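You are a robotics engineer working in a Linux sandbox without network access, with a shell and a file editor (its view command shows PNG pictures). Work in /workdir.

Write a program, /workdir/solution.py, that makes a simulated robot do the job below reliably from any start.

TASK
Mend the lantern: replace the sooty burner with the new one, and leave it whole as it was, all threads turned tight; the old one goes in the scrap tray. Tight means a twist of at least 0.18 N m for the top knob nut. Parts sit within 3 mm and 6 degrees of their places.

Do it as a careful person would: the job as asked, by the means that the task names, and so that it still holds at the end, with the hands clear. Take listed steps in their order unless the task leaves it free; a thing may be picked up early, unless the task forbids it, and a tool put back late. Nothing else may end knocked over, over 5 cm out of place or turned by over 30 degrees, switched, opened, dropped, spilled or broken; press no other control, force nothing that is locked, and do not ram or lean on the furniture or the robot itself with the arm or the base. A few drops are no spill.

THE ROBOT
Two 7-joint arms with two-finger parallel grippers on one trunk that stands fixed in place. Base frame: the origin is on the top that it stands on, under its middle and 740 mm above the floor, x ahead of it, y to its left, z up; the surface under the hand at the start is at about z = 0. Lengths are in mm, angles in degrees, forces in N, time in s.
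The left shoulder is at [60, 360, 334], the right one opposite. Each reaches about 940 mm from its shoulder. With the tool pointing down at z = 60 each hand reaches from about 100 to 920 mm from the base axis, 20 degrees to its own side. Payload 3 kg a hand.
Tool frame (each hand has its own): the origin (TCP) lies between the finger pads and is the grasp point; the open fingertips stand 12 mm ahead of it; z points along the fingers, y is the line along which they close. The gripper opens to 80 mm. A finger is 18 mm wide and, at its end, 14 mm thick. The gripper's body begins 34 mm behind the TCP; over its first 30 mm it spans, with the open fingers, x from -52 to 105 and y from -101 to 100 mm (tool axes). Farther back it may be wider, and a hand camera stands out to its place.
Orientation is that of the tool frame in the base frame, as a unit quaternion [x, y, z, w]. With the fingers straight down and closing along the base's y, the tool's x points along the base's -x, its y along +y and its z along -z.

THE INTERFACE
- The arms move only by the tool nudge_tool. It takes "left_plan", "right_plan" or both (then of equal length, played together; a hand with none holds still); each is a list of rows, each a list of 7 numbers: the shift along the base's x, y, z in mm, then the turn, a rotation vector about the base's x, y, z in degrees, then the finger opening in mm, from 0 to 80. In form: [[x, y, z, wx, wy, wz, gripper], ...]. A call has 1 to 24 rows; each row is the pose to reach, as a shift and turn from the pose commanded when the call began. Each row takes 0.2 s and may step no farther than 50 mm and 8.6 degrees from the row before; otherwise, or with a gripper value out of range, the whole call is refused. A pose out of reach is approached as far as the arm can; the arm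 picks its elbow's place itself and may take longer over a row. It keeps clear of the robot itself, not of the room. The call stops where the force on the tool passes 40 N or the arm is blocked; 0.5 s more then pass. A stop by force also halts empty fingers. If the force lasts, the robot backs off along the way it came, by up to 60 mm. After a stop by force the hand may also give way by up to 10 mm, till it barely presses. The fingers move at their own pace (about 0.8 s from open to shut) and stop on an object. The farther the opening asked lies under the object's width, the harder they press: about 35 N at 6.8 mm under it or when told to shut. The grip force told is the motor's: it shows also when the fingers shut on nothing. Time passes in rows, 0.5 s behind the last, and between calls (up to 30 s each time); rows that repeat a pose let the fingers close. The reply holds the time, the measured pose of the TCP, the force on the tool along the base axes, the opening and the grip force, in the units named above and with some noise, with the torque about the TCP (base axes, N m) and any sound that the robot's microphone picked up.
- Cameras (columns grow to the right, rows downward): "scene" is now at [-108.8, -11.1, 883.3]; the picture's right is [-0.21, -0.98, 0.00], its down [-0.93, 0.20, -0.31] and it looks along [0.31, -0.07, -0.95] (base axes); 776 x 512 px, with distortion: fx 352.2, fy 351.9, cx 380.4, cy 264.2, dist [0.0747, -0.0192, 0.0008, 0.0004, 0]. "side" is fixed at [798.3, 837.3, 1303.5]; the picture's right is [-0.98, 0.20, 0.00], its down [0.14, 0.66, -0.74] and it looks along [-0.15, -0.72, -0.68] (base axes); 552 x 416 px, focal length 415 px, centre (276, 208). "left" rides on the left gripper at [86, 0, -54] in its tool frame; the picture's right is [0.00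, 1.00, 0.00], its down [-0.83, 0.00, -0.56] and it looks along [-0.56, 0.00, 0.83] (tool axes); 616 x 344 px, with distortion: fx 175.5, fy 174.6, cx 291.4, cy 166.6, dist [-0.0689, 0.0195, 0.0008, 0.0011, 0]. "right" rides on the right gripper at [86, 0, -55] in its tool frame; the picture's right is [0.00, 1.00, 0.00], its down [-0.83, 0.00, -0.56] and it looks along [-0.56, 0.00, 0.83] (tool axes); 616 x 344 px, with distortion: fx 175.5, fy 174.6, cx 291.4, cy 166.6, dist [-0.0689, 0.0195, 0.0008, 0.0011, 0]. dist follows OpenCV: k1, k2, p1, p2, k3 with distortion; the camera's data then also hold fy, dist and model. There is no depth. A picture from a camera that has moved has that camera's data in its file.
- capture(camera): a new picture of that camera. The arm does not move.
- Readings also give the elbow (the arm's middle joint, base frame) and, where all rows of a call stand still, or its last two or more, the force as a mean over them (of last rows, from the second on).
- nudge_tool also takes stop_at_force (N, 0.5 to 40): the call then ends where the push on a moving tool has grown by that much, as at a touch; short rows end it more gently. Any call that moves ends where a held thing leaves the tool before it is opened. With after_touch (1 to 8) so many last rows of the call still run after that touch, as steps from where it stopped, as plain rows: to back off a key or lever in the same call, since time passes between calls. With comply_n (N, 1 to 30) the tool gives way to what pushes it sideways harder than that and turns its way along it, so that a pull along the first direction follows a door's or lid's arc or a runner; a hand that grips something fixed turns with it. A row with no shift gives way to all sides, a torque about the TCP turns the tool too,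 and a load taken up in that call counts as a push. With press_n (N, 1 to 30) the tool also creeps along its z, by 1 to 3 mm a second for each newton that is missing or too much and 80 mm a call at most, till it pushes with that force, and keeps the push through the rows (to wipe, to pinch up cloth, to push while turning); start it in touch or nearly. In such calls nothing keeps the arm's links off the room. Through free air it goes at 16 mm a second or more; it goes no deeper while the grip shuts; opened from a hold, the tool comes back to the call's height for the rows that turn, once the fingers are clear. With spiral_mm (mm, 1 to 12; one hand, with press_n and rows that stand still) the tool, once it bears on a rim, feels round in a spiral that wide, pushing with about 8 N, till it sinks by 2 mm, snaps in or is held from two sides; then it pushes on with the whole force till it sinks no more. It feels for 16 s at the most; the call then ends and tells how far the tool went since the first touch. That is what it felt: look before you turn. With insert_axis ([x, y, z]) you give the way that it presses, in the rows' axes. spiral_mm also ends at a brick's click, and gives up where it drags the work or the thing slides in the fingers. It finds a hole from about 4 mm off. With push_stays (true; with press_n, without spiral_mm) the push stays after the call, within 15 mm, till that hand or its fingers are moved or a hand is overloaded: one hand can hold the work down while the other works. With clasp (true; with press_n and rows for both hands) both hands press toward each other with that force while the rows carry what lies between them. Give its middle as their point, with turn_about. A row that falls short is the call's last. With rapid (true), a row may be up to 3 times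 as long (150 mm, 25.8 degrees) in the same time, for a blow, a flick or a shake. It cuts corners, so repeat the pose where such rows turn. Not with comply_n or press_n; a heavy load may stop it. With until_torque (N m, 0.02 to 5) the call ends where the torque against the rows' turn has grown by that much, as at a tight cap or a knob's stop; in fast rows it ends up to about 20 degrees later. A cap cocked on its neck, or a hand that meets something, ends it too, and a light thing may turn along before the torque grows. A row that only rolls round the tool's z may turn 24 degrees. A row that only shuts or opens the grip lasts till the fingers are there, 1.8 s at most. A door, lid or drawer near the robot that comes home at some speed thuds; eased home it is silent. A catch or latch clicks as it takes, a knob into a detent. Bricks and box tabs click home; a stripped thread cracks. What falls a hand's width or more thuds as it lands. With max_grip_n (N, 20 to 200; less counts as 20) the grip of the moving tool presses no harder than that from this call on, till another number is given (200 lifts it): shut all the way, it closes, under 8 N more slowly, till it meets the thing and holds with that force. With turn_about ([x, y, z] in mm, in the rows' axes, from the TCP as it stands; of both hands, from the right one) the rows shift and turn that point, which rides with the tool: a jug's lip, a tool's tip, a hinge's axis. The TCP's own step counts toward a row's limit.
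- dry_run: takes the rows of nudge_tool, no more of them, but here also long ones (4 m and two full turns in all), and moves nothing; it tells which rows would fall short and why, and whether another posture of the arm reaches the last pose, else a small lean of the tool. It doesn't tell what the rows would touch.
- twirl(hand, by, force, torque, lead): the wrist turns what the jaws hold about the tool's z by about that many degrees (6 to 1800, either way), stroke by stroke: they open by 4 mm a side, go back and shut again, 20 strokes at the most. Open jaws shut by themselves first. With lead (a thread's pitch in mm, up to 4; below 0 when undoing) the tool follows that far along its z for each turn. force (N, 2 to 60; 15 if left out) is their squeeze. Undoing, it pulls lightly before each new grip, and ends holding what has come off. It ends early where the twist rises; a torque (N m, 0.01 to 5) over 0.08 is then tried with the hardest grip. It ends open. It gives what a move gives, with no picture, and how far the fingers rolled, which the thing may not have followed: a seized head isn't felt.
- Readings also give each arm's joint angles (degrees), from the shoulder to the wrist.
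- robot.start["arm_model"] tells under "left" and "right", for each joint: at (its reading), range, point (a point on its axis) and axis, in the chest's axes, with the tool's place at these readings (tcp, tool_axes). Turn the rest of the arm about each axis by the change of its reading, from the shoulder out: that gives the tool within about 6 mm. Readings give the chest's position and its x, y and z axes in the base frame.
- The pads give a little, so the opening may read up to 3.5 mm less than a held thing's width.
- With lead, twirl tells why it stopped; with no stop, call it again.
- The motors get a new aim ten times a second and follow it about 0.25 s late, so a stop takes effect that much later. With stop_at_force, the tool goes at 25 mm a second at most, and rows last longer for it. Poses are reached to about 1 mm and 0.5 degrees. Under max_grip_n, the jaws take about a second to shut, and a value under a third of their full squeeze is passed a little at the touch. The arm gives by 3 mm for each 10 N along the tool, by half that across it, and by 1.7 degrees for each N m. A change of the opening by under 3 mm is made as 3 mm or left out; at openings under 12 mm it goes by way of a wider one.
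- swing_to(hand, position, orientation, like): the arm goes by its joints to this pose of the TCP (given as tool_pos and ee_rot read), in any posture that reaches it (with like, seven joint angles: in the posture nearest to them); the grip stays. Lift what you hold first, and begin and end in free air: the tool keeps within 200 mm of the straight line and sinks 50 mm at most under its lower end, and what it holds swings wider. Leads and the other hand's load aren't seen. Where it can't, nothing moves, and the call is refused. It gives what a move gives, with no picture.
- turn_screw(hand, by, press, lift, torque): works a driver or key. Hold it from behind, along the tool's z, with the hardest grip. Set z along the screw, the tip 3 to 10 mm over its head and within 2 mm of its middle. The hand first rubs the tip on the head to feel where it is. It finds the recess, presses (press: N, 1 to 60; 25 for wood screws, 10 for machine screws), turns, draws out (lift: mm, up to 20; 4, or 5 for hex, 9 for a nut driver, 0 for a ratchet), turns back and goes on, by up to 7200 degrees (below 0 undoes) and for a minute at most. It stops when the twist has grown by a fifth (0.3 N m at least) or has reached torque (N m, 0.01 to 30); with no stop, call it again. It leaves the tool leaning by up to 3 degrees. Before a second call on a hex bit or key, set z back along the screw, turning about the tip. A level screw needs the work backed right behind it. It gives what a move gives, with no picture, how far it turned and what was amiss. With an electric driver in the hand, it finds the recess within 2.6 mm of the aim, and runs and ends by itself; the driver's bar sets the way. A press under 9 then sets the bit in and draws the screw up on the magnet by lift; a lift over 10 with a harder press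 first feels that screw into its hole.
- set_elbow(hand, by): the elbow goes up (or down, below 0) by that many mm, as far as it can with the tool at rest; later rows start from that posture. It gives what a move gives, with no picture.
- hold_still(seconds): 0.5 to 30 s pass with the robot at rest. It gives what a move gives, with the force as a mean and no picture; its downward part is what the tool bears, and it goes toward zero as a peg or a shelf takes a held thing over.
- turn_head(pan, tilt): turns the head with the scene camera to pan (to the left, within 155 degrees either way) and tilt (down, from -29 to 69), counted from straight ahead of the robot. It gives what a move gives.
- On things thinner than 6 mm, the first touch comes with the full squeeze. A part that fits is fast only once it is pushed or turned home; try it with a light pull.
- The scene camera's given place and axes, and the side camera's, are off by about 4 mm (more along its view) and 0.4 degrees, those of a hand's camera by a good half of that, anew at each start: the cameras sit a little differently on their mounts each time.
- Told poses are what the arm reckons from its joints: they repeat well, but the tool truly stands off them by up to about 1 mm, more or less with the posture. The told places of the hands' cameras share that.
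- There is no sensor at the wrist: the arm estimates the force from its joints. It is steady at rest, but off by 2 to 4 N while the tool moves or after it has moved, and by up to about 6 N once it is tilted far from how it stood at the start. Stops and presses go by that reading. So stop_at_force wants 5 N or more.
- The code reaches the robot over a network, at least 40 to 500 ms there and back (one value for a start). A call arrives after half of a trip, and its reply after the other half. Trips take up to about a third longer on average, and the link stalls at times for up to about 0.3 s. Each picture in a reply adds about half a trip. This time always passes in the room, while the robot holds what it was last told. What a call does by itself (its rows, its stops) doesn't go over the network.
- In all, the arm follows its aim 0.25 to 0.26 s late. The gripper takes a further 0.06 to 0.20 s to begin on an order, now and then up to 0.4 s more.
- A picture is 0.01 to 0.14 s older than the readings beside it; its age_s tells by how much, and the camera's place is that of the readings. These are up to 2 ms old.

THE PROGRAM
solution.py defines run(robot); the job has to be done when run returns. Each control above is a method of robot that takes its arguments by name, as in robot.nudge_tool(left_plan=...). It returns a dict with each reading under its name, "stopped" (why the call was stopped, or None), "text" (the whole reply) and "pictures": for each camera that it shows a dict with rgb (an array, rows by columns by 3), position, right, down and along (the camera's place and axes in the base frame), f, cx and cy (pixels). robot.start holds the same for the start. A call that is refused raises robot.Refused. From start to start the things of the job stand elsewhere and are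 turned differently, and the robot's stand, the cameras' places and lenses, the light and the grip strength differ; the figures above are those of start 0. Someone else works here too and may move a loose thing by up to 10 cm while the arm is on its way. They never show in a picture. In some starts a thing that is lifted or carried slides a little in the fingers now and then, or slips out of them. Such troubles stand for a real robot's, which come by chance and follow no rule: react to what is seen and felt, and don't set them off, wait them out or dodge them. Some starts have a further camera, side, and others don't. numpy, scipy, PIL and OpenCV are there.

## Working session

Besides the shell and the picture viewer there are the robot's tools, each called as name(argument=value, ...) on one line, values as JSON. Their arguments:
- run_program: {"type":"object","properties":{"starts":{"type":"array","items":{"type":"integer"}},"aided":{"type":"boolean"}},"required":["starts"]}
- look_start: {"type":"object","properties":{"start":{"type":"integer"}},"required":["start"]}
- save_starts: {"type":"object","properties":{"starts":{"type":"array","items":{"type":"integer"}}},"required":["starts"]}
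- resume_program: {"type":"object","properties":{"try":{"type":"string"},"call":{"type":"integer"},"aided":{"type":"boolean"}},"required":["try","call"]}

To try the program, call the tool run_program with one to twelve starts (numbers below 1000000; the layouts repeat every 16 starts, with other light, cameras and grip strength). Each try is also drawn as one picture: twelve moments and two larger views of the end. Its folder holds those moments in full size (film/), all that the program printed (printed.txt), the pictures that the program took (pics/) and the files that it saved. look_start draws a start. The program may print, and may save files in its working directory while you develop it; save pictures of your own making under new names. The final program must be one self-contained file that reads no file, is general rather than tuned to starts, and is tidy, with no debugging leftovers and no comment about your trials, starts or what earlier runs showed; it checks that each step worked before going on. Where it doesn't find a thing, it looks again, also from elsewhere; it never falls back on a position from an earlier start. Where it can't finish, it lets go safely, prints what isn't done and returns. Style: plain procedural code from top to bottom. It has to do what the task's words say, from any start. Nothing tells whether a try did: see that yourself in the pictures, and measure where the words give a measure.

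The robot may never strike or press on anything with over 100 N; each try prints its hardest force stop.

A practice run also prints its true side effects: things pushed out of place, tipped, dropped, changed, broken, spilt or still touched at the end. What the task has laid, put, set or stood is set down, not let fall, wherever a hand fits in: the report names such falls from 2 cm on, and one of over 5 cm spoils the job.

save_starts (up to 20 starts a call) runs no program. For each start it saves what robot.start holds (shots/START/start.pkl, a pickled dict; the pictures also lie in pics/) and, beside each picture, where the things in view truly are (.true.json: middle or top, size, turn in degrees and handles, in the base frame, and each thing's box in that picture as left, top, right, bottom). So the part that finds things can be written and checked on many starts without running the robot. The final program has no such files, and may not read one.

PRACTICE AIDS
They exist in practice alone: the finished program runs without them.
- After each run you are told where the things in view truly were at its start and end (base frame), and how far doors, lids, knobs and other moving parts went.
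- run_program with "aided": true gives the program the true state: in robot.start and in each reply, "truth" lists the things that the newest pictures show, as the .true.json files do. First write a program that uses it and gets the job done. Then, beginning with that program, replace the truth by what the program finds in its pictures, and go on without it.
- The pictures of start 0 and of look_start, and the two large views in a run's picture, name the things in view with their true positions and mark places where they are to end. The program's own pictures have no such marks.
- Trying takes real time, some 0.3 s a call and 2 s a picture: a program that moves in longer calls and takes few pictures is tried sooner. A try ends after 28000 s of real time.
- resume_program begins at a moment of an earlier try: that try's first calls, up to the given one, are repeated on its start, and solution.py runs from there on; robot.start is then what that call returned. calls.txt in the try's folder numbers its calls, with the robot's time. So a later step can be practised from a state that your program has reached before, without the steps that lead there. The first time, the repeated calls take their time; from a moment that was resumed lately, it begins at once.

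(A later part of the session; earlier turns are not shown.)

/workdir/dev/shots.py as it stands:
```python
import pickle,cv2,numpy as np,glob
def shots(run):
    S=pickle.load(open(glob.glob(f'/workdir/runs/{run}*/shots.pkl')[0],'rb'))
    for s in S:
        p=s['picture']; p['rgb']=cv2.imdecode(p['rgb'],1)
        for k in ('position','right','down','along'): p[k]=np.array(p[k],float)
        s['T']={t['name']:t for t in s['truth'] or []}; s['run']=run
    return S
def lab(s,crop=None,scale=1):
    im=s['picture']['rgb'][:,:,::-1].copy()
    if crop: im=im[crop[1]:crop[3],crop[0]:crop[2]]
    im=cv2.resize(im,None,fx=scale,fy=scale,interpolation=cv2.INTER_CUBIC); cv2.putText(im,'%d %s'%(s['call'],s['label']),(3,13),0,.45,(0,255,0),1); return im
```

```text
start 9: the program ran to its end; ended at 663 s after 381 calls; force stops 0; side effects: lp nut is still touched; picture: runs/024_start9/film.png
truly, at the start (base frame, mm): hire lantern tank middle [159.0, -174.0, 99.0], turned -103.0 degrees; burner middle [260.0, -442.0, 21.0], turned 173.0 degrees; lantern globe middle [159.0, -173.0, 110.0], turned -103.0 degrees; lantern shade middle [159.0, -173.0, 175.0], turned -103.0 degrees; top knob nut middle [159.0, -173.0, 200.0], turned -103.0 degrees; sooty burner middle [159.0, -173.0, 87.0], turned -103.0 degrees; scrap tray top [242.0, 215.0, 4.0], turned -87.0 degrees; lantern leaflet middle [454.0, -37.0, 133.0], turned -80.0 degrees; teal t-shirt middle [621.0, -516.0, 37.0], its own corners (two of the hem, then the upper outer ends) [[542.0, -520.0, 6.0], [614.0, -512.0, 6.0], [670.0, -614.0, 6.0], [566.0, -439.0, 6.0]], the middle of its top edge [705.0, -538.0, 10.0], 21% lying open; washing basket middle [618.0, -525.0, 40.0], turned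 -90.0 degrees
truly, at the end (base frame, mm): hire lantern tank middle [161.0, -176.0, 99.0], turned -111.0 degrees; lantern globe middle [161.0, -176.0, 110.0], turned -112.0 degrees; lantern shade middle [162.0, -176.0, 175.0], turned -106.0 degrees; top knob nut middle [161.0, -176.0, 200.0], turned 0.0 degrees; sooty burner middle [242.0, 207.0, 16.0], turned -177.0 degrees; scrap tray top [242.0, 215.0, 4.0], turned -87.0 degrees; spare part stand middle [214.0, -411.0, 11.0], turned -92.0 degrees; lantern leaflet middle [454.0, -37.0, 133.0], turned -80.0 degrees; scrap tray middle [242.0, 215.0, 15.0], turned -87.0 degrees
 0.3} ['stopped in row 6 (left hand): the torque grew by the amount asked; the commanded pose is now the measured one']
  #379 t661 nudge l n4 [ 158.9 -176.   208.1] h-163 t-1 g40.0 F[-1  0  1] Tz0.14 q[ 54  10  26 127  -7  44 101]  
  #380 t663 nudge l n23 [ 159.2 -175.9  205.7] h-176 t-1 g28.1 F[-1  3  0] Tz0.10 q[ 53  10  27 127  -8  44  90] {'press_n': 20, 'until_torque': 0.3} ['stopped in row 4 (left hand): the torque grew by the amount asked; the commanded pose is now the measured one']
  #381 nudge_tool REFUSED row 3 steps farther than a row can; nothing moved
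Traceback (most recent call last):
  File "solution.py", line 1258, in run
    try: _run(Logged(robot))
         ~~~~^^^^^^^^^^^^^^^
  File "solution.py", line 1138, in run
    mend(world)
    ~~~~^^^^^^^
  File "solution.py", line 1125, in mend
    next_step(world)
    ~~~~~~~~~^^^^^^^
  File "solution.py", line 1251, in next_step
    try: _next(world)
         ~~~~~^^^^^^^
  File "solution.py", line 1112, in next_step
    place_held(world)
    ~~~~~~~~~~^^^^^^^
  File "solution.py", line 1097, in place_held
    screw_on(world, nut_stroke(world, [world['hand']])[1])
    ~~~~~~~~^^^^^^^^^^^^^^^^^^^^^^^^^^^^^^^^^^^^^^^^^^^^^^
  File "solution.py", line 1246, in g
    print('>', f.__name__, *[x for x in a if isinstance(x, (str, int))]); return f(world, *a, **k)
                                                                                 ~^^^^^^^^^^^^^^^^
  File "solution.py", line 1041, in screw_on
    start = go_back(world, start, NUT_GRIP + max(0, 6 - PITCH * turned / 360), half, -1)
  File "solution.py", line 946, in go_back
    nudge(world, np.vstack([held, rows_to(world, np.vstack([eased, between(eased, start, 45, 22)]))]))
    ~~~~~^^^^^^^^^^^^^^^^^^^^^^^^^^^^^^^^^^^^^^^^^^^^^^^^^^^^^^^^^^^^^^^^^^^^^^^^^^^^^^^^^^^^^^^^^^^^^
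  File "solution.py", line 378, in nudge
    return note(world, world['robot'].nudge_tool(**{world['hand'] + '_plan': np.array(rows, float).tolist()}, **options))
                       ~~~~~~~~~~~~~~~~~~~~~~~~~^^^^^^^^^^^^^^^^^^^^^^^^^^^^^^^^^^^^^^^^^^^^^^^^^^^^^^^^^^^^^^^^^^^^^^^^
  File "solution.py", line 1221, in call
    try: r = getattr(self.robot, name)(**kw)
             ~~~~~~~~~~~~~~~~~~~~~~~~~^^^^^^
Refused: row 3 steps farther than a row can; nothing moved
cpu 27

start 10: the program ran to its end; ended at 36 s after 22 calls; force stops 0; side effects: none; picture: runs/024_start10/film.png
truly, at the start (base frame, mm): hire lantern tank middle [87.0, -199.0, 99.0], turned -74.0 degrees; burner middle [195.0, -335.0, 21.0], turned -146.0 degrees; gauze mantle middle [87.0, -198.0, 117.0], turned -74.0 degrees; lantern globe middle [87.0, -198.0, 110.0], turned -74.0 degrees; lantern shade middle [87.0, -198.0, 175.0], turned -74.0 degrees; top knob nut middle [87.0, -198.0, 200.0], turned -74.0 degrees; sooty burner middle [87.0, -198.0, 87.0], turned -74.0 degrees; scrap tray top [225.0, 337.0, 4.0], turned -105.0 degrees; lantern leaflet middle [376.0, 14.0, 133.0], turned -91.0 degrees; spare part stand middle [231.0, -336.0, 11.0], turned -102.0 degrees; teal t-shirt middle [621.0, -416.0, 37.0], its own corners (two of the hem, then the upper outer ends) [[542.0, -420.0, 6.0], [614.0, -412.0, 6.0], [670.0, -514.0, 6.0], [566.0, -339.0, 6.0]], the middle of its top edge [705.0, -438.0, 10.0], 21% lying open
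truly, at the end (base frame, mm): hire lantern tank middle [87.0, -199.0, 99.0], turned -74.0 degrees; burner middle [82.0, -471.0, 17.0], turned 37.0 degrees; lantern globe middle [87.0, -198.0, 110.0], turned -74.0 degrees; lantern shade middle [87.0, -198.0, 175.0], turned -74.0 degrees; top knob nut middle [87.0, -198.0, 200.0], turned -74.0 degrees; sooty burner middle [87.0, -198.0, 87.0], turned -74.0 degrees; scrap tray top [225.0, 337.0, 4.0], turned -105.0 degrees; spare part stand middle [232.0, -336.0, 11.0], turned -102.0 degrees; lantern leaflet middle [376.0, 14.0, 133.0], turned -91.0 degrees
> rest right
  #2 t3 swing r n0 [ 469.1 -467.2  590.4] h170 t-22 g79.9 F[-2  0  0] Tz0.20 q[-34 -39  21 125 -13  67  -8]  
  #3 t5 swing r n0 [ 684.1 -398.2  714.1] h180 t-41 g79.9 F[-3  1  0] Tz0.20 q[-74 -14  65  86  -6  55 -14]  
  #4 t7 swing r n0 [ 519.4 -548.3 1072.4] h174 t-93 g79.9 F[-2  1 -1] Tz0.57 q[-110   13  107   48   -3   42  -19]  
> rest left
  #5 t12 swing l n0 [ 498.3  161.6 1099.9] h165 t-98 g79.9 F[ 3 -2 -6] Tz0.02 q[-77  -4  96  42   0  40 -20]  
  #7 t14 swing r n0 [ 701.5 -390.8  649.5] h-172 t-30 g79.9 F[-1  1  2] Tz0.22 q[-98 -14  87  83   8  64 -22]  
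  #8 t16 swing r n0 [ 514.  -429.3  409. ] h176 t12 g79.9 F[1 2 1] Tz0.12 q[-85 -37  66 118  17  86 -22]  
  #9 t18 swing r n0 [ 279.7 -400.5  330. ] h150 t25 g79.9 F[1 0 1] Tz0.13 q[-78 -69  48 152  32 111 -30]  
  #11 t19 nudge r n1 [ 280.2 -399.3  329.9] h150 t25 g79.9 F[-1  0  0] Tz0.10 q[-78 -69  48 152  32 111 -30]  
> relay burner
  #13 t25 swing r n0 [ 194.6 -334.7  330.2] h-160 t57 g79.9 F[1 0 0] Tz0.25 q[-21 -42  35 155   2 116 -25]  
  #15 t27 nudge r n7 [ 195.1 -334.7   91.4] h-165 t57 g58.1 F[0 1 0] Tz0.25 q[-34   8  44 164  -8  68   5]  
  #17 t29 nudge r n2 [ 195.1 -335.3   55.8] h-165 t57 g58.1 F[-1  2  1] Tz0.64 q[-32  19  38 162 -17  63  12]  
  #18 t30 nudge r n5 [ 195.6 -335.6   31.3] h-165 t57 g58.1 F[-2  1  2] Tz0.37 q[-31  26  34 160 -23  60  16]  
  #19 t32 nudge r n1 [ 195.6 -335.7   31.4] h-165 t57 g30.9 F[-2  1  2] Tz0.37 q[-31  26  34 160 -23  60  16]  
  #20 t34 nudge r n3 [ 194.6 -335.4   72. ] h-165 t57 g30.9 F[ 2  1 -1] Tz0.18 q[-34  14  42 163 -13  65   9]  
  #22 t36 nudge r n17 [ 195.7 -335.3  239.9] h-165 t57 g11.9 F[-1  1 -1] Tz0.36 q[-27 -32  43 162   8 100 -18]  ['heard: thud', 'stopped in row 4 (right hand): the held thing left the tool; the commanded pose is now the measured one']
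Not done: Dropped('burner')
cpu 4

start 12: the program ran to its end; ended at 684 s after 386 calls; force stops 0; side effects: lp nut is still touched; picture: runs/024_start12/film.png
truly, at the start (base frame, mm): hire lantern tank middle [139.0, -105.0, 99.0], turned -160.0 degrees; burner middle [261.0, -476.0, 21.0], turned -50.0 degrees; gauze mantle middle [140.0, -105.0, 117.0], turned -160.0 degrees; lantern globe middle [140.0, -105.0, 110.0], turned -160.0 degrees; heat shield middle [140.0, -105.0, 153.0], turned -160.0 degrees; lantern shade middle [140.0, -105.0, 175.0], turned -160.0 degrees; top knob nut middle [140.0, -105.0, 200.0], turned -160.0 degrees; sooty burner middle [140.0, -105.0, 87.0], turned -160.0 degrees; scrap tray top [233.0, 216.0, 4.0], turned -87.0 degrees; lantern leaflet middle [418.0, -105.0, 133.0], turned -97.0 degrees; teal t-shirt middle [621.0, -566.0, 37.0], its own corners (two of the hem, then the upper outer ends) [[542.0, -570.0, 6.0], [614.0, -562.0, 6.0], [670.0, -664.0, 6.0], [566.0, -489.0, 6.0]], the middle of its top edge [705.0, -588.0, 10.0], 21% lying open; washing basket middle [618.0, -575.0, 40.0], turned -90.0 degrees
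truly, at the end (base frame, mm): hire lantern tank middle [146.0, -110.0, 99.0], turned -149.0 degrees; burner middle [146.0, -110.0, 87.0], turned 19.0 degrees; gauze mantle middle [146.0, -110.0, 117.0], turned -151.0 degrees; lantern globe middle [145.0, -109.0, 110.0], turned -149.0 degrees; heat shield middle [148.0, -109.0, 153.0], turned -143.0 degrees; lantern shade middle [148.0, -109.0, 175.0], turned -151.0 degrees; top knob nut middle [147.0, -109.0, 200.0], turned -57.0 degrees; sooty burner middle [238.0, 217.0, 16.0], turned 176.0 degrees; scrap tray top [233.0, 216.0, 4.0], turned -87.0 degrees; lantern leaflet middle [418.0, -105.0, 133.0], turned -97.0 degrees; scrap tray middle [233.0, 216.0, 15.0], turned -87.0 degrees; spare part stand middle [218.0, -449.0, 11.0], turned -97.0 degrees
3 [ 145.6 -109.2  205.4] h176 t-2 g27.8 F[-2  2  0] Tz0.17 q[ 35  -2  45 141  -1  39  77] {'press_n': 20, 'until_torque': 0.3} ['stopped in row 4 (left hand): the torque grew by the amount asked; the commanded pose is now the measured one']
      TRUTH heat shield [ 144. -106.  154.] -> [ 148. -109.  153.] tilt 0 yaw -143.0
      TRUTH lantern shade [ 144. -106.  175.] -> [ 148. -109.  175.] tilt 0 yaw -151.0
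      TRUTH top knob nut [ 143. -106.  200.] -> [ 147. -109.  200.] tilt 0 yaw -57.0
  #386 nudge_tool REFUSED row 3 steps farther than a row can; nothing moved
Traceback (most recent call last):
  File "solution.py", line 1258, in run
    try: _run(Logged(robot))
         ~~~~^^^^^^^^^^^^^^^
  File "solution.py", line 1138, in run
    mend(world)
    ~~~~^^^^^^^
  File "solution.py", line 1125, in mend
    next_step(world)
    ~~~~~~~~~^^^^^^^
  File "solution.py", line 1251, in next_step
    try: _next(world)
         ~~~~~^^^^^^^
  File "solution.py", line 1112, in next_step
    place_held(world)
    ~~~~~~~~~~^^^^^^^
  File "solution.py", line 1097, in place_held
    screw_on(world, nut_stroke(world, [world['hand']])[1])
    ~~~~~~~~^^^^^^^^^^^^^^^^^^^^^^^^^^^^^^^^^^^^^^^^^^^^^^
  File "solution.py", line 1246, in g
    print('>', f.__name__, *[x for x in a if isinstance(x, (str, int))]); return f(world, *a, **k)
                                                                                 ~^^^^^^^^^^^^^^^^
  File "solution.py", line 1041, in screw_on
    start = go_back(world, start, NUT_GRIP + max(0, 6 - PITCH * turned / 360), half, -1)
  File "solution.py", line 946, in go_back
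    nudge(world, np.vstack([held, rows_to(world, np.vstack([eased, between(eased, start, 45, 22)]))]))
    ~~~~~^^^^^^^^^^^^^^^^^^^^^^^^^^^^^^^^^^^^^^^^^^^^^^^^^^^^^^^^^^^^^^^^^^^^^^^^^^^^^^^^^^^^^^^^^^^^^
  File "solution.py", line 378, in nudge
    return note(world, world['robot'].nudge_tool(**{world['hand'] + '_plan': np.array(rows, float).tolist()}, **options))
                       ~~~~~~~~~~~~~~~~~~~~~~~~~^^^^^^^^^^^^^^^^^^^^^^^^^^^^^^^^^^^^^^^^^^^^^^^^^^^^^^^^^^^^^^^^^^^^^^^^
  File "solution.py", line 1221, in call
    try: r = getattr(self.robot, name)(**kw)
             ~~~~~~~~~~~~~~~~~~~~~~~~~^^^^^^
Refused: row 3 steps farther than a row can; nothing moved
cpu 20

start 14: the program ran to its end; ended at 890 s after 470 calls; force stops 1, the hardest at 59 N; side effects: lp nut is still touched; picture: runs/024_start14/film.png
truly, at the start (base frame, mm): hire lantern tank middle [108.0, -140.0, 99.0], turned -83.0 degrees; burner middle [229.0, -538.0, 12.0], turned -37.0 degrees; gauze mantle middle [108.0, -140.0, 117.0], turned -83.0 degrees; lantern globe middle [108.0, -140.0, 110.0], turned -83.0 degrees; lantern shade middle [108.0, -140.0, 175.0], turned -83.0 degrees; top knob nut middle [108.0, -140.0, 200.0], turned -83.0 degrees; scrap tray top [161.0, 189.0, 4.0], turned -71.0 degrees; lantern leaflet middle [390.0, -90.0, 133.0], turned -99.0 degrees; teal t-shirt middle [571.0, -566.0, 37.0], its own corners (two of the hem, then the upper outer ends) [[492.0, -570.0, 6.0], [564.0, -562.0, 6.0], [620.0, -664.0, 6.0], [516.0, -489.0, 6.0]], the middle of its top edge [655.0, -588.0, 10.0], 21% lying open; washing basket middle [568.0, -575.0, 40.0], turned -90.0 degrees; spare part stand middle [189.0, -435.0, 11.0], turned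 -89.0 degrees
truly, at the end (base frame, mm): hire lantern tank middle [108.0, -141.0, 99.0], turned -78.0 degrees; burner middle [109.0, -140.0, 87.0], turned 55.0 degrees; gauze mantle middle [108.0, -140.0, 117.0], turned -116.0 degrees; lantern globe middle [108.0, -141.0, 110.0], turned -77.0 degrees; lantern shade middle [109.0, -141.0, 175.0], turned -81.0 degrees; top knob nut middle [108.0, -140.0, 201.0], turned -42.0 degrees; sooty burner middle [165.0, 188.0, 16.0], turned -122.0 degrees; scrap tray top [161.0, 189.0, 4.0], turned -71.0 degrees; lantern leaflet middle [390.0, -90.0, 133.0], turned -99.0 degrees; spare part stand middle [189.0, -435.0, 11.0], turned -89.0 degrees; scrap tray middle [161.0, 189.0, 15.0], turned -71.0 degrees
orque': 0.3} ['stopped in row 16 (left hand): the torque grew by the amount asked; the commanded pose is now the measured one']
  #468 t887 nudge l n7 [ 108.8 -141.6  207.9] h95 t0 g39.9 F[2 0 0] Tz0.02 q[  1  29  84 133 -38  51  27]  
  #469 t889 nudge l n20 [ 108.2 -142.1  205.9] h83 t-0 g27.9 F[-1  2  4] Tz0.13 q[  1  31  85 133 -41  51  16] {'press_n': 20, 'until_torque': 0.3} ['stopped in row 5 (left hand): the torque grew by the amount asked; the commanded pose is now the measured one']
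  #470 nudge_tool REFUSED row 3 steps farther than a row can; nothing moved
Traceback (most recent call last):
  File "solution.py", line 1258, in run
    try: _run(Logged(robot))
         ~~~~^^^^^^^^^^^^^^^
  File "solution.py", line 1138, in run
    mend(world)
    ~~~~^^^^^^^
  File "solution.py", line 1125, in mend
    next_step(world)
    ~~~~~~~~~^^^^^^^
  File "solution.py", line 1251, in next_step
    try: _next(world)
         ~~~~~^^^^^^^
  File "solution.py", line 1112, in next_step
    place_held(world)
    ~~~~~~~~~~^^^^^^^
  File "solution.py", line 1097, in place_held
    screw_on(world, nut_stroke(world, [world['hand']])[1])
    ~~~~~~~~^^^^^^^^^^^^^^^^^^^^^^^^^^^^^^^^^^^^^^^^^^^^^^
  File "solution.py", line 1246, in g
    print('>', f.__name__, *[x for x in a if isinstance(x, (str, int))]); return f(world, *a, **k)
                                                                                 ~^^^^^^^^^^^^^^^^
  File "solution.py", line 1041, in screw_on
    start = go_back(world, start, NUT_GRIP + max(0, 6 - PITCH * turned / 360), half, -1)
  File "solution.py", line 946, in go_back
    nudge(world, np.vstack([held, rows_to(world, np.vstack([eased, between(eased, start, 45, 22)]))]))
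    ~~~~~^^^^^^^^^^^^^^^^^^^^^^^^^^^^^^^^^^^^^^^^^^^^^^^^^^^^^^^^^^^^^^^^^^^^^^^^^^^^^^^^^^^^^^^^^^^^^
  File "solution.py", line 378, in nudge
    return note(world, world['robot'].nudge_tool(**{world['hand'] + '_plan': np.array(rows, float).tolist()}, **options))
                       ~~~~~~~~~~~~~~~~~~~~~~~~~^^^^^^^^^^^^^^^^^^^^^^^^^^^^^^^^^^^^^^^^^^^^^^^^^^^^^^^^^^^^^^^^^^^^^^^^
  File "solution.py", line 1221, in call
    try: r = getattr(self.robot, name)(**kw)
             ~~~~~~~~~~~~~~~~~~~~~~~~~^^^^^^
Refused: row 3 steps farther than a row can; nothing moved
cpu 37
```

```bash
cd /workdir; for s in 0 3 5 6 8 9 12 14; do echo "== $s"; grep -h "SETBACK\|MOVED\|DROPPED\|passed its\|leant\|heard\|out of reach" runs/024_start$s/printed.txt | cut -c1-60,100-230 | head; done; for s in 3; do sed -n '/> screw_on/,/Traceback/p' runs/024_start$s/printed.txt | sed 's/ q\[[^]]*\]//; s/stopped in row/row/; s/; the commanded.*//' | cut -c1-150; done
```

```text
== 0
MOVED burner [ 127. -545.    6.] [  74. -569.    0.]
== 3
== 5
== 6
MOVED shield [140. 140.   0.] [142.  72.   0.]
SETBACK Missed('shield')
== 8
== 9
MOVED chimney [ 281. -159.    0.] [ 280. -231.    0.]
SETBACK Missed('chimney')
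MOVED chimney [ 280. -231.    0.] [ 280. -254.    0.]
SETBACK Missed('chimney')
== 12
== 14
  #324 t607 nudge r n1 [ 339.1 -402.    31.2] h75 t30 g49.4 1  12  23]  ['stopped in row 1 (right hand): the force on the tool passed its limit at 59 N (the readings are from after the']
SETBACK Missed('shade')
SETBACK Blocked('the left arm found no clear way')
> screw_on 87
> seat_nut 87
  #334 dry: left hand would fall short: row 7 (row 7: the arm would meet the robot's body; short by 0.0 mm and 116.0 degrees; another posture of the a
  #335 dry: left hand would fall short: row 7 (row 7: the arm would meet the robot's body; short by 0.0 mm and 120.0 degrees; another posture of the a
  #336 dry: left hand would fall short: row 7 (row 7: the arm would meet the robot's body; short by 0.0 mm and 125.0 degrees; another posture of the a
  #338 t649 nudge l n12 [ 104.4 -155.6  244.8] h177 t-0 g27.9 F[ 1  0 -2] Tz0.01  
      held nut [  0.6  -0.4 -17.8] tilt 0
  #341 t652 nudge l n1 [ 104.8 -155.8  245.1] h177 t-0 g27.9 F[ 1  0 -2] Tz0.03  
  #342 t653 nudge l n2 [ 104.5 -156.2  221.1] h177 t-0 g27.9 F[-1  3  1] Tz0.10  
  #343 t654 nudge l n1 [ 104.  -152.   220.8] h177 t-0 g27.9 F[0 1 0] Tz0.14  
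  #344 t656 nudge l n8 [ 104.1 -152.2  215.9] h177 t-0 g27.9 F[1 3 2] Tz0.16  ['touch']
  #345 t659 nudge l n6 [ 103.8 -155.8  213.6] h177 t0 g27.9 F[-1  0  0] Tz0.09  
  #346 t662 nudge l n9 [ 106.  -155.8  213.1] h3 t0 g27.9 F[4 3 6] Tz0.01 {'press_n': 8} 
  #347 t665 nudge l n10 [ 104.4 -155.6  211.9] h177 t-0 g39.9 F[0 1 0] Tz0.00  
  #348 t666 nudge l n1 [ 104.4 -155.6  213.9] h177 t-0 g39.9 F[ 1  1 -1] Tz-0.02  
  #349 t670 nudge l n9 [ 105.6 -156.   213.5] h3 t-0 g28.0 F[2 4 8] Tz-0.01 {'press_n': 8} 
  #350 t673 nudge l n10 [ 104.9 -155.3  211.5] h177 t-0 g40.0 F[0 2 0] Tz0.09  
  #351 t674 nudge l n1 [ 104.7 -155.2  212.8] h177 t-0 g40.0 F[ 0  1 -1] Tz0.06  
  #352 t678 nudge l n9 [ 105.  -155.9  212.2] h3 t-0 g27.9 F[3 4 7] Tz0.01 {'press_n': 8} 
  #353 t682 nudge l n10 [ 104.4 -155.6  211.7] h177 t-0 g39.8 F[0 2 0] Tz0.06  
  #354 t685 nudge l n9 [ 105.  -156.   211.4] h3 t0 g27.9 F[1 1 0] Tz0.19  
  #355 t688 nudge l n10 [ 104.7 -155.7  211.8] h177 t0 g39.8 F[ 0  1 -2] Tz-0.01  
  #356 t691 nudge l n9 [ 104.9 -155.9  211.6] h3 t0 g27.9 F[2 1 0] Tz-0.05  
  #357 t694 nudge l n10 [ 104.8 -155.5  211.1] h177 t-0 g39.8 F[ 0  0 -1] Tz0.21  
  #358 t698 nudge l n9 [ 104.8 -155.7  210.4] h3 t0 g28.0 F[3 1 0] Tz0.00  
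  #359 t701 nudge l n10 [ 105.1 -155.6  211.3] h177 t-0 g40.0 F[0 0 0] Tz0.00  
  #360 t704 nudge l n9 [ 104.9 -155.8  210.4] h3 t0 g27.9 F[3 1 2] Tz0.16  
  #361 t708 nudge l n10 [ 104.4 -155.5  210.6] h177 t-0 g39.9 F[0 0 0] Tz0.08  
  #362 t711 nudge l n9 [ 105.1 -155.8  209.9] h3 t-0 g27.9 F[2 1 1] Tz0.03  
  #363 t714 nudge l n10 [ 104.7 -155.3  210.1] h177 t0 g39.8 F[0 2 0] Tz0.05  
  #364 t717 nudge l n9 [ 105.2 -156.1  209.4] h3 t0 g27.9 F[1 1 1] Tz0.07  
      TRUTH top knob nut [ 104. -156.  206.] -> [ 104. -156.  202.] tilt 0 yaw -24.0
  #365 t720 nudge l n10 [ 104.4 -155.2  209.4] h177 t-0 g39.8 F[2 2 0] Tz-0.13  
  #366 t724 nudge l n9 [ 105.1 -155.9  209. ] h3 t0 g28.0 F[3 2 0] Tz0.02  
  #367 t727 nudge l n10 [ 104.4 -155.1  209.1] h177 t-0 g40.0 F[ 0  1 -1] Tz-0.02  
  #368 t730 nudge l n9 [ 104.9 -155.9  208.6] h3 t0 g27.9 F[ 2  0 -2] Tz0.05  
  #369 t734 nudge l n10 [ 104.7 -155.3  208.5] h177 t0 g39.9 F[-1  2  0] Tz0.03  
  #370 t740 nudge l n23 [ 104.4 -156.   206.1] h27 t-0 g27.9 F[-1  6 19] Tz0.11 {'press_n': 20, 'until_torque': 0.3} 
  #371 t743 nudge l n9 [ 105.  -155.4  205.6] h177 t0 g39.9 F[0 1 0] Tz-0.01  
  #372 t744 nudge l n1 [ 104.8 -155.1  208. ] h177 t0 g39.9 F[ 0  1 -1] Tz0.02  
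  #373 t750 nudge l n23 [ 105.1 -155.8  205.8] h65 t0 g28.0 F[0 4 0] Tz0.00 {'press_n': 20, 'until_torque': 0.3} ['row 18 (left hand): the torque grew
  #374 t753 nudge l n8 [ 104.9 -156.2  208.2] h177 t-0 g40.0 F[0 2 0] Tz0.04  
  #375 t756 nudge l n23 [ 105.5 -156.2  205.6] h161 t-0 g27.9 F[0 3 1] Tz-0.01 {'press_n': 20, 'until_torque': 0.3} ['row 4 (left hand): the torque gr
  #376 nudge_tool REFUSED row 3 steps farther than a row can; nothing moved
Traceback (most recent call last):
```

```bash
cd /workdir; cat > dev/seg.sh <<'E'
#!/bin/bash
# seg.sh RUN 'from regex' 'to regex' [width]
f=$(ls /workdir/runs/$1*/log.txt 2>/dev/null || ls /workdir/runs/$1*/printed.txt)
sed -n "/$2/,/$3/p" $f | sed 's/ q\[[^]]*\]//; s/stopped in row/row/; s/; the commanded.*//; s/ (\(left\|right\) hand)//; s/the torque grew.*/TORQUE/; s/until_torque/ut/; s/press_n/p/; s/  */ /g' | grep -v "dry:" | cut -c1-${4:-130}
E
chmod +x dev/seg.sh; dev/seg.sh 024_start5 '> screw_on' Traceback | grep -v "TRUTH [^h]\|TRUTH heat" | tail -28; echo; grep "TRUTH hire" runs/024_start{5,12,9}/printed.txt; python3 - <<'P'
import sys; sys.path.insert(0,'/workdir/dev')
from shots import *
for r in ('5','12','9','0','14'):
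    print(r,[(s['label'][:12],s['T']['hire lantern tank']['centre'][:2],s['T']['hire lantern tank']['yaw']) for s in shots('024_start'+r+'/') if 'hire lantern tank' in s['T'] and s['label'].startswith(('after','look nut','look sooty','survey r'))])
P
```

```text
 #378 t684 nudge l n9 [ 80.4 -149.3 213. ] h-82 t-0 g27.9 F[ 1 4 10] Tz0.07 {'p': 8} 
 #379 t687 nudge l n10 [ 80.8 -149.6 213.2] h92 t-0 g39.8 F[-1 -1 0] Tz0.16 
 #380 t691 nudge l n9 [ 80.5 -148.6 212.9] h-82 t-0 g27.9 F[0 2 8] Tz0.05 {'p': 8} 
 #381 t694 nudge l n10 [ 80.9 -149.7 212.2] h92 t-0 g40.0 F[-1 -2 -1] Tz0.07 
 #382 t697 nudge l n9 [ 82. -149.5 212. ] h-82 t-0 g27.9 F[-2 2 1] Tz0.10 
 #383 t700 nudge l n10 [ 81.2 -149.7 211.6] h92 t-0 g39.8 F[-2 -2 0] Tz0.05 
 #384 t703 nudge l n9 [ 82. -149.8 211.4] h-82 t-0 g27.9 F[1 0 0] Tz-0.09 
 #385 t706 nudge l n10 [ 80.5 -150. 212.5] h92 t-0 g39.8 F[-1 -1 -1] Tz0.17 
 #386 t709 nudge l n9 [ 81.3 -150. 211.2] h-82 t-0 g27.9 F[3 0 1] Tz0.16 
 #387 t712 nudge l n10 [ 80.5 -150. 210.5] h92 t-0 g40.0 F[-1 -1 0] Tz0.06 
 #388 t715 nudge l n9 [ 80.9 -150.2 210.8] h-82 t0 g27.9 F[-2 -3 1] Tz0.13 
 #389 t718 nudge l n10 [ 80.6 -150.1 210.7] h92 t-0 g40.0 F[-1 -1 0] Tz0.20 
 #390 t721 nudge l n9 [ 81.7 -149.1 209.6] h-82 t0 g27.9 F[-1 0 2] Tz0.08 
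 #391 t724 nudge l n10 [ 80.9 -149.6 209.8] h92 t0 g39.8 F[0 0 1] Tz0.12 
 #392 t728 nudge l n9 [ 82.4 -149. 210.4] h-82 t0 g27.9 F[1 3 2] Tz0.20 
 #393 t730 nudge l n10 [ 80.9 -149.5 210.3] h92 t-0 g39.8 F[-2 0 1] Tz0.04 
 #394 t734 nudge l n9 [ 82.1 -149.3 210.1] h-82 t-0 g27.9 F[1 2 4] Tz0.32 
 #395 t737 nudge l n10 [ 80.7 -149.9 209.1] h92 t-0 g40.0 F[-1 -2 -1] Tz0.06 
 #396 t740 nudge l n9 [ 82.4 -149.5 208.2] h-82 t-0 g27.9 F[2 1 1] Tz0.05 
 #397 t743 nudge l n10 [ 80.8 -149.5 208.2] h92 t-0 g40.0 F[-1 -2 0] Tz0.11 
 #398 t749 nudge l n23 [ 83.2 -151.5 205.8] h-58 t0 g27.9 F[ 8 -1 20] Tz-0.04 {'p': 20, 'ut': 0.3} 
 #399 t752 nudge l n9 [ 81.1 -149.7 207.1] h92 t0 g39.8 F[ 0 -1 -1] Tz-0.02 
 #400 t761 nudge l n23 [ 82.6 -152.9 205.7] h-35 t-0 g27.7 F[4 0 1] Tz0.15 {'p': 20, 'ut': 0.3} ['row 21: TORQUE
 TRUTH hire lantern tank [ 81. -149. 99.] -> [ 82. -153. 99.] tilt 0 yaw -89.0
 #401 t764 nudge l n8 [ 82.3 -153. 208.1] h92 t0 g39.8 F[-2 -1 1] Tz0.08 
 #402 t766 nudge l n23 [ 81.5 -153.5 205.6] h77 t-0 g27.9 F[-1 0 2] Tz0.05 {'p': 20, 'ut': 0.3} ['row 4: TORQUE
 #403 nudge_tool REFUSED row 3 steps farther than a row can; nothing moved
Traceback (most recent call last):

runs/024_start5/printed.txt:      TRUTH hire lantern tank [  81. -149.   99.] -> [  82. -153.   99.] tilt 0 yaw -89.0
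runs/024_start12/printed.txt:      TRUTH hire lantern tank [ 139. -105.   99.] -> [ 143. -108.   99.] tilt 0 yaw -150.0Traceback (most recent call last):
  File "<stdin>", line 4, in <module>
  File "/workdir/dev/shots.py", line 3, in shots
    S=pickle.load(open(glob.glob(f'/workdir/runs/{run}*/shots.pkl')[0],'rb'))
                       ~~~~~~~~~~~~~~~~~~~~~~~~~~~~~~~~~~~~~~~~~~~~^^^
IndexError: list index out of range
```

```bash
cd /workdir; sed -i "s#glob.glob(f'/workdir/runs/{run}\*/shots.pkl')\[0\]#f'/workdir/runs/{run}/shots.pkl'#" dev/shots.py; sed -i 's#\$1\*/#$1/#g' dev/seg.sh; python3 - <<'P'
import sys; sys.path.insert(0,'/workdir/dev')
from shots import *
for r in ('5','12','9','0','14'):
    print(r,[(s['label'][:9],*map(int,s['T']['hire lantern tank']['centre'][:2]),int(s['T']['hire lantern tank']['yaw'])) for s in shots('024_start'+r) if 'hire lantern tank' in s['T'] and s['label'].startswith(('after','look nut','look sooty','survey r'))])
P
dev/seg.sh 024_start12 '> screw_on' Traceback | grep -v "TRUTH [^h]\|TRUTH heat" | head -12;  dev/seg.sh 024_start12 '> screw_on' Traceback | grep -v "TRUTH [^h]\|TRUTH heat" | tail -14
```

```text
5 [('survey re', 81, -149, -59), ('look nut', 81, -149, -59), ('look nut', 81, -149, -58), ('look soot', 81, -149, -58), ('after bur', 81, -149, -58), ('after man', 81, -149, -58), ('after glo', 81, -149, -58), ('after shi', 81, -149, -58), ('after chi', 81, -149, -58), ('after sha', 81, -149, -58), ('look nut', 81, -149, -58)]
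12 [('survey re', 139, -105, -160), ('look nut', 139, -105, -160), ('look nut', 140, -105, -156), ('look soot', 140, -105, -156), ('after bur', 140, -105, -156), ('after man', 140, -105, -156), ('after glo', 140, -105, -156), ('after shi', 139, -104, -154), ('after chi', 139, -104, -154), ('after sha', 139, -104, -154), ('look nut', 139, -104, -154)]
9 [('survey re', 159, -174, -103), ('look nut', 159, -174, -103), ('look nut', 159, -174, -103), ('look soot', 159, -174, -103), ('after bur', 159, -174, -103), ('after man', 159, -174, -103), ('after glo', 159, -174, -103), ('after shi', 159, -174, -103), ('after chi', 159, -174, -103), ('after sha', 159, -174, -103), ('look nut', 159, -174, -103)]
0 [('survey re', 92, -191, -157), ('look nut', 92, -191, -157), ('look nut', 92, -191, -156), ('look soot', 92, -191, -156), ('after bur', 92, -191, -156), ('after man', 92, -191, -156), ('after glo', 92, -191, -156), ('after shi', 92, -191, -156), ('after chi', 92, -191, -156), ('after sha', 92, -191, -156), ('look nut', 92, -191, -156)]
14 [('survey re', 108, -140, -83), ('look nut', 108, -140, -83), ('look nut', 108, -141, -83), ('look soot', 108, -141, -83), ('after bur', 108, -141, -83), ('after man', 108, -141, -83), ('after glo', 108, -141, -83), ('after shi', 108, -141, -83), ('after chi', 108, -141, -83), ('after sha', 109, -141, -82), ('look nut', 109, -141, -82), ('look nut', 109, -141, -82), ('look nut', 109, -141, -82)]
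> screw_on 87
> seat_nut 87
 #332 t553 nudge l n10 [ 140. -103.1 245. ] h-173 t-0 g27.8 F[-1 -1 0] Tz0.04 
 held nut [ 0. 0.1 -18. ] tilt 0
 #335 t555 nudge l n1 [ 139.9 -104.3 245. ] h-173 t-0 g27.8 F[ 0 -1 0] Tz-0.06 
 #336 t556 nudge l n2 [ 139.3 -104.5 221.4] h-173 t-0 g27.8 F[0 0 1] Tz0.01 
 #337 t557 nudge l n1 [138.8 -99.9 221.8] h-173 t-0 g27.8 F[ 0 -1 1] Tz-0.19 
 #338 t559 nudge l n8 [ 138.7 -100.3 216.2] h-173 t-0 g27.8 F[-1 0 1] Tz0.02 ['touch']
 #339 t561 nudge l n6 [ 140. -104. 214.] h-173 t0 g27.8 F[2 0 2] Tz-0.06 
 #340 t564 nudge l n9 [ 140.7 -103.9 213.4] h13 t0 g27.8 F[1 2 8] Tz0.10 {'p': 8} 
 #341 t567 nudge l n10 [ 139. -103.7 211.9] h-173 t0 g39.8 F[ 0 -2 1] Tz0.12 
 #342 t568 nudge l n1 [ 139.2 -103.5 214. ] h-173 t0 g39.8 F[ 0 -2 1] Tz-0.01 
 #375 t665 nudge l n23 [ 142.3 -105.7 208. ] h-177 t-1 g27.8 F[-3 2 2] Tz0.04 {'p': 20, 'ut': 0.3} ['row 4: TORQUE
 #376 t666 nudge l n3 [ 142.4 -106.1 209.3] h-173 t-1 g39.8 F[0 1 1] Tz0.00 
 #377 t669 nudge l n23 [ 143.3 -107.5 208.5] h-178 t-1 g27.8 F[-2 0 0] Tz0.10 {'p': 20, 'ut': 0.3} ['row 4: TORQUE
 TRUTH hire lantern tank [ 139. -105. 99.] -> [ 143. -108. 99.] tilt 0 yaw -150.0
 #378 t670 nudge l n3 [ 143.6 -107.4 208.5] h-173 t-1 g39.8 F[-1 0 0] Tz0.06 
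 #379 t672 nudge l n23 [ 143.4 -107.2 206.9] h-180 t-1 g27.8 F[ 0 -1 0] Tz0.07 {'p': 20, 'ut': 0.3} ['row 4: TORQUE
 #380 t674 nudge l n3 [ 143.2 -107.2 208.5] h-173 t-1 g39.8 F[0 0 0] Tz-0.02 
 #381 t676 nudge l n23 [ 144.5 -107.8 206.9] h179 t-1 g27.8 F[0 2 0] Tz0.01 {'p': 20, 'ut': 0.3} ['row 4: TORQUE
 #382 t678 nudge l n3 [ 144.6 -108.4 208.6] h-173 t-1 g39.8 F[0 0 0] Tz0.04 
 #383 t680 nudge l n23 [ 145.1 -108.9 206.4] h176 t-2 g27.8 F[-1 2 0] Tz0.06 {'p': 20, 'ut': 0.3} ['row 4: TORQUE
 #384 t682 nudge l n3 [ 145.5 -109.3 208.1] h-173 t-2 g39.8 F[ 0 1 -2] Tz-0.07 
 #385 t684 nudge l n23 [ 145.6 -109.2 205.4] h176 t-2 g27.8 F[-2 2 0] Tz0.17 {'p': 20, 'ut': 0.3} ['row 4: TORQUE
 #386 nudge_tool REFUSED row 3 steps farther than a row can; nothing moved
Traceback (most recent call last):
```

```bash
cd /workdir; echo 6; dev/seg.sh 024_start6 '> take nut' Traceback 150| grep -v "TRUTH [^ht]\|TRUTH heat" | tail -16; echo 14; grep -n "^>\|SETB\|MOVED" runs/024_start14/printed.txt | tail -22 | tr '\n' ' '; echo; grep -B9 -A12 "passed its" runs/024_start14/printed.txt | cut -c1-190
```

```text
6
 #424 t691 nudge l n1 [280. 100.2 18. ] h-175 t0 g28.0 F[1 1 1] Tz-0.01 
 #425 t692 nudge l n3 [280.5 100. 57.9] h-176 t0 g28.0 F[2 0 0] Tz0.02 
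> screw_on 18
> seat_nut 18
 #426 t695 nudge l n8 [279.9 100.5 330.5] h-175 t0 g28.0 F[1 1 0] Tz0.00 
 #427 t698 swing l n0 [ 82.8 -201.7 330.4] h88 t-0 g27.6 F[0 1 0] Tz0.17 
 #429 t699 nudge l n2 [ 83. -199.9 244.4] h88 t-0 g27.6 F[1 1 1] Tz0.01 
 held nut [ 0. -2.1 -22.4] tilt 1
 #432 t701 nudge l n1 [ 83.2 -198.3 244.4] h88 t-0 g27.6 F[0 1 1] Tz0.09 
 #433 t702 nudge l n1 [ 83.1 -198.4 225. ] h88 t-0 g27.6 F[-1 0 1] Tz0.09 
 #434 t702 nudge l n1 [ 87.3 -198.1 224.6] h88 t-0 g27.6 F[-1 -1 0] Tz0.07 
 #435 t704 nudge l n8 [ 87.3 -198.1 220.1] h88 t-0 g27.6 F[0 0 1] Tz0.14 ['touch']
 #436 t706 nudge l n6 [ 83.2 -199.2 218.1] h88 t0 g27.6 F[1 1 3] Tz0.14 
 #437 t708 nudge l n3 [ 83.7 -199.5 218. ] h52 t0 g27.6 F[4 3 8] Tz0.07 {'p': 8} 
 #438 nudge_tool REFUSED row 3 steps farther than a row can; nothing moved
Traceback (most recent call last):
14
198:> thread burner 212:> take mantle 219:> thread mantle 231:> take globe 238:> thread globe 249:> take shield 260:> thread shield 272:> take chimney 279:> thread chimney 289:> take shade 300:SETBACK Missed('shade') 301:> take shade 308:> thread shade 321:> rest right 325:> take nut 334:> screw_on 87 335:> seat_nut 87 369:SETBACK Blocked('the left arm found no clear way') 370:> park nut 383:> take nut 390:> screw_on 65 391:> seat_nut 65 
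  #313 t588 nudge r n3 [ 107.5 -140.5  244.8] h-100 t30 g73.3 F[ 1 -1  0] Tz0.01 q[-34  71 115 157 -39 103  46]  
> take shade
  #315 t591 nudge r n2 [ 107.4 -140.8  329.8] h-100 t30 g63.5 F[2 0 1] Tz-0.02 q[-34  70 126 149 -28 112  47]  
  #316 t595 swing r n0 [ 362.3 -173.3  457.7] h150 t49 g63.5 F[5 1 1] Tz0.28 q[-79 -22  88 103  25 142  57]  
  #317 t598 swing r n0 [ 340.3 -401.7  330.8] h75 t30 g63.5 F[3 2 2] Tz0.12 q[-65 -56  31 159  49  94  48]  
  #319 t600 nudge r n7 [ 339.9 -400.5   85.4] h75 t30 g63.5 F[3 1 0] Tz0.39 q[-82  -8  68 168  72  40  24]  
  #321 t602 nudge r n1 [ 339.9 -400.3   85.3] h75 t30 g63.5 F[3 1 0] Tz0.40 q[-82  -8  68 168  72  40  24]  
  #322 t603 nudge r n1 [ 340.1 -400.6   58.3] h75 t30 g63.5 F[ 3 -1  1] Tz0.39 q[-83  10  67 167  65  23  24]  
  #323 t605 nudge r n6 [ 340.2 -400.2   29.8] h75 t30 g63.5 F[4 1 0] Tz0.34 q[-79  23  59 166  61  11  23]  
  #324 t607 nudge r n1 [ 339.1 -402.    31.2] h75 t30 g49.4 F[ 3  1 -2] Tz0.25 q[-79  22  59 166  61  12  23]  ['stopped in row 1 (right hand): the force on the tool passed its limit at 59 N
  #325 t608 nudge r n1 [ 339.1 -401.8   31.1] h75 t30 g63.5 F[ 2  1 -1] Tz0.26 q[-79  22  59 166  61  12  23]  
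  #326 t609 nudge r n3 [ 338.8 -401.1   85.9] h75 t30 g63.5 F[4 2 0] Tz0.19 q[-86 -11  73 168  74  42  24]  
SETBACK Missed('shade')
> take shade
  #328 t613 nudge r n9 [ 338.7 -401.3   86.3] h75 t30 g63.5 F[3 1 1] Tz0.24 q[-86 -10  72 168  73  42  24]  
  #330 t615 nudge r n1 [ 337.9 -400.2   86. ] h75 t30 g63.5 F[3 1 0] Tz0.35 q[-85 -11  72 168  74  42  24]  
  #331 t616 nudge r n1 [ 338.4 -399.3   58.9] h75 t30 g63.5 F[ 3 -1  0] Tz0.17 q[-88  11  71 168  64  22  25]  
  #332 t618 nudge r n6 [ 338.3 -399.4   31.1] h75 t30 g63.5 F[3 1 1] Tz0.24 q[-81  23  61 166  60  11  24]  
  #333 t620 nudge r n1 [ 338.2 -399.5   31.2] h75 t30 g36.7 F[3 1 1] Tz0.26 q[-81  23  61 166  60  11  24]  
  #334 t622 nudge r n3 [ 337.2 -399.3   71.2] h75 t30 g36.7 F[3 1 0] Tz0.29 q[-90   1  76 168  70  31  24]  
> thread shade
  #335 t626 nudge r n8 [ 408.4 -468.8  330.5] h95 t30 g36.7 F[4 1 0] Tz0.21 q[-77 -30  42 140  39  90  33]  
```

```bash
cd /workdir; dev/seg.sh 024_start12 '> screw_on' Traceback | grep -v "TRUTH [^h]\|TRUTH heat" | sed -n 26,46p; echo; dev/seg.sh 024_start14 '> screw_on 87' 'screw_on 65' 170 | head -12;  grep "#3[4-6][0-9] dry" runs/024_start14/printed.txt | head -2; sed -n '/> screw_on 87/,/screw_on 65/p' runs/024_start14/printed.txt | grep -v dry | cut -c1-130 | head -24; grep -A3 "> take nut" runs/024_start6/printed.txt | head -0; dev/seg.sh 024_start6 '> take nut' '> screw' | tail -6
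```

```text
 #356 t609 nudge l n9 [ 139.9 -104.2 210.1] h13 t0 g27.8 F[3 0 0] Tz-0.01 
 #357 t612 nudge l n10 [ 138.9 -103.5 209.6] h-172 t0 g39.8 F[ 0 -1 1] Tz-0.02 
 #358 t615 nudge l n9 [ 139.5 -104.4 209.5] h13 t0 g27.6 F[ 2 -3 0] Tz-0.24 
 #359 t618 nudge l n10 [ 139.2 -103.4 209.9] h-173 t0 g39.8 F[0 0 0] Tz0.03 
 #360 t621 nudge l n9 [ 139.3 -103.8 209.4] h13 t0 g28.1 F[ 1 -2 -1] Tz-0.08 
 #361 t624 nudge l n10 [ 139.3 -103.5 208.9] h-172 t0 g40.0 F[ 1 -1 0] Tz0.09 
 #362 t628 nudge l n9 [ 139.6 -104.4 208.1] h13 t0 g27.8 F[0 0 0] Tz-0.22 
 #363 t630 nudge l n10 [ 139.1 -103.4 208.8] h-172 t0 g39.8 F[ 0 0 -1] Tz-0.03 
 #364 t638 nudge l n23 [ 139.6 -104.6 207.1] h37 t0 g27.8 F[-2 1 17] Tz0.20 {'p': 20, 'ut': 0.3} 
 #365 t641 nudge l n9 [ 138.9 -103.5 205.1] h-173 t0 g39.8 F[ 0 -1 0] Tz0.06 
 #366 t642 nudge l n1 [ 138.7 -103.5 208.7] h-173 t0 g39.8 F[0 0 0] Tz-0.20 
 #367 t644 nudge l n23 [ 139.3 -104.3 208.5] h163 t-0 g28.1 F[0 1 2] Tz-0.13 {'p': 20, 'ut': 0.3} ['row 6: TORQUE
 #368 t646 nudge l n4 [ 139.2 -104.3 208.9] h-173 t-0 g40.0 F[-2 0 0] Tz-0.15 
 #369 t652 nudge l n23 [ 139.7 -103.9 207.8] h115 t-0 g27.6 F[0 3 2] Tz0.12 {'p': 20, 'ut': 0.3} ['row 13: TORQUE
 #370 t654 nudge l n6 [ 139.6 -104.4 208.7] h-173 t-0 g39.8 F[-2 0 1] Tz-0.06 
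 #371 t657 nudge l n23 [ 140. -104.3 208.5] h176 t-0 g27.8 F[-1 2 1] Tz-0.04 {'p': 20, 'ut': 0.3} ['row 4: TORQUE
 #372 t658 nudge l n3 [ 139.7 -105.3 208.8] h-173 t-1 g39.8 F[ 0 -2 -1] Tz0.05 
 #373 t661 nudge l n23 [ 141.1 -105.7 205.5] h163 t-1 g27.8 F[-2 2 0] Tz-0.05 {'p': 20, 'ut': 0.3} ['row 6: TORQUE
 #374 t663 nudge l n4 [ 142.4 -105.6 208.7] h-173 t-1 g39.8 F[ 0 1 -1] Tz0.04 
 #375 t665 nudge l n23 [ 142.3 -105.7 208. ] h-177 t-1 g27.8 F[-3 2 2] Tz0.04 {'p': 20, 'ut': 0.3} ['row 4: TORQUE
 #376 t666 nudge l n3 [ 142.4 -106.1 209.3] h-173 t-1 g39.8 F[0 1 1] Tz0.00 

> screw_on 87
> seat_nut 87
 #367 t697 nudge l n8 [239.4 60.7 330.7] h-145 t0 g27.9 F[ 1 -2 -2] Tz-0.05 
 #368 t700 swing l n0 [349.2 -83.9 361.7] h162 t8 g27.9 F[-2 0 0] Tz0.00 
 #369 t702 swing l n0 [ 232.1 -121.7 296.2] h135 t10 g27.9 F[ 0 -2 -1] Tz0.06 
 #370 t703 swing l n0 [ 108.1 -140.8 330.5] h107 t0 g27.9 F[1 0 0] Tz0.12 
 #375 t706 swing l n0 [ 107.8 -140.9 330.4] h107 t-0 g27.9 F[ 0 0 -1] Tz0.13 
 #380 t710 swing l n0 [ 107.8 -140.9 330.4] h107 t-0 g27.9 F[1 0 0] Tz0.13 
 #385 t713 swing l n0 [ 107.8 -140.9 330.4] h107 t-0 g27.9 F[1 0 0] Tz0.13 
 #390 t716 swing l n0 [ 107.8 -140.9 330.4] h107 t-0 g27.9 F[ 1 0 -1] Tz0.13 
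 #395 t719 swing l n0 [ 107.8 -140.9 330.4] h107 t-0 g27.9 F[ 1 0 -1] Tz0.13 
SETBACK Blocked('the left arm found no clear way')
  #363 dry: left hand would fall short: row 6, 7, 8 (row 6: the arm would meet the robot's body; short by 0.0 mm and 137.0 degrees; another posture of the arm reaches the last pose)
  #364 dry: left hand would fall short: row 6, 7, 8 (row 6: joint 7 at its end (1 is at the shoulder); short by 0.0 mm and 151.0 degrees; another posture of the arm reaches the last pose)
> screw_on 87
> seat_nut 87
  #367 t697 nudge l n8 [239.4  60.7 330.7] h-145 t0 g27.9 F[ 1 -2 -2] Tz-0.05 q[  4 -54  47 150  37  76  61]  
  #368 t700 swing l n0 [349.2 -83.9 361.7] h162 t8 g27.9 F[-2  0  0] Tz0.00 q[ -2  -3  56 116  11  71  31]  
  #369 t702 swing l n0 [ 232.1 -121.7  296.2] h135 t10 g27.9 F[ 0 -2 -1] Tz0.06 q[-13   9  85 121  -6  67  30]  
  #370 t703 swing l n0 [ 108.1 -140.8  330.5] h107 t0 g27.9 F[1 0 0] Tz0.12 q[-22  22 112 126 -22  64  29]  
  #375 t706 swing l n0 [ 107.8 -140.9  330.4] h107 t-0 g27.9 F[ 0  0 -1] Tz0.13 q[-22  21 112 126 -22  64  29]  
  #380 t710 swing l n0 [ 107.8 -140.9  330.4] h107 t-0 g27.9 F[1 0 0] Tz0.13 q[-22  21 112 126 -22  64  29]  
  #385 t713 swing l n0 [ 107.8 -140.9  330.4] h107 t-0 g27.9 F[1 0 0] Tz0.13 q[-22  21 112 126 -22  64  29]  
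  #390 t716 swing l n0 [ 107.8 -140.9  330.4] h107 t-0 g27.9 F[ 1  0 -1] Tz0.13 q[-22  21 112 126 -22  64  29]  
  #395 t719 swing l n0 [ 107.8 -140.9  330.4] h107 t-0 g27.9 F[ 1  0 -1] Tz0.13 q[-22  21 112 126 -22  64  29]  
SETBACK Blocked('the left arm found no clear way')
> park nut
  #396 swing_to REFUSED it found no way there; nothing moved
  #397 swing_to REFUSED it found no way there; nothing moved
  #398 swing_to REFUSED it found no way there; nothing moved
  #399 t726 swing l n0 [ 339.6 -114.8  343.8] h136 t-8 g27.9 F[ 0 -2 -1] Tz0.15 q[-19   0  85 118 -24  64  31]  
  #400 t727 swing l n0 [305.1   2.1 298.4] h158 t1 g27.9 F[ 0 -1  0] Tz0.05 q[ -8 -24  65 134   5  69  29]  
  #401 t729 swing l n0 [259.5  59.8 330. ] h180 t-0 g27.9 F[-1 -1 -1] Tz0.03 q[  0 -52  48 149  37  75  24]  
  #403 t732 nudge l n8 [240.6  60.9  73. ] h-165 t0 g27.9 F[-1 -1  0] Tz-0.01 q[-31 -33 106 158  72  34  24]  
      held nut [  0.4   0.1 -18. ] tilt 1
  #405 t734 nudge l n2 [241.   59.7  27.9] h-165 t0 g27.9 F[-2  0  1] Tz0.03 q[-44 -38 121 154  84  33  16]  
  #406 t737 nudge l n11 [240.6  60.7  18.2] h-165 t0 g27.9 F[ 0 -1  0] Tz0.04 q[-45 -40 123 153  87  33  14]  ['touch']
  #407 t738 nudge l n1 [240.6  60.7  18.1] h-165 t0 g51.9 F[ 0 -1  0] Tz0.05 q[-45 -40 123 153  87  33  14]  
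 #421 t686 nudge l n1 [281. 100. 73.] h-175 t0 g52.8 F[1 0 0] Tz-0.04 
 #422 t687 nudge l n1 [281.1 100.2 46. ] h-175 t0 g52.8 F[ 1 -1 1] Tz0.10 
 #423 t689 nudge l n6 [280.1 100.2 17.9] h-175 t0 g52.8 F[1 1 0] Tz-0.01 
 #424 t691 nudge l n1 [280. 100.2 18. ] h-175 t0 g28.0 F[1 1 1] Tz-0.01 
 #425 t692 nudge l n3 [280.5 100. 57.9] h-176 t0 g28.0 F[2 0 0] Tz0.02 
> screw_on 18
```

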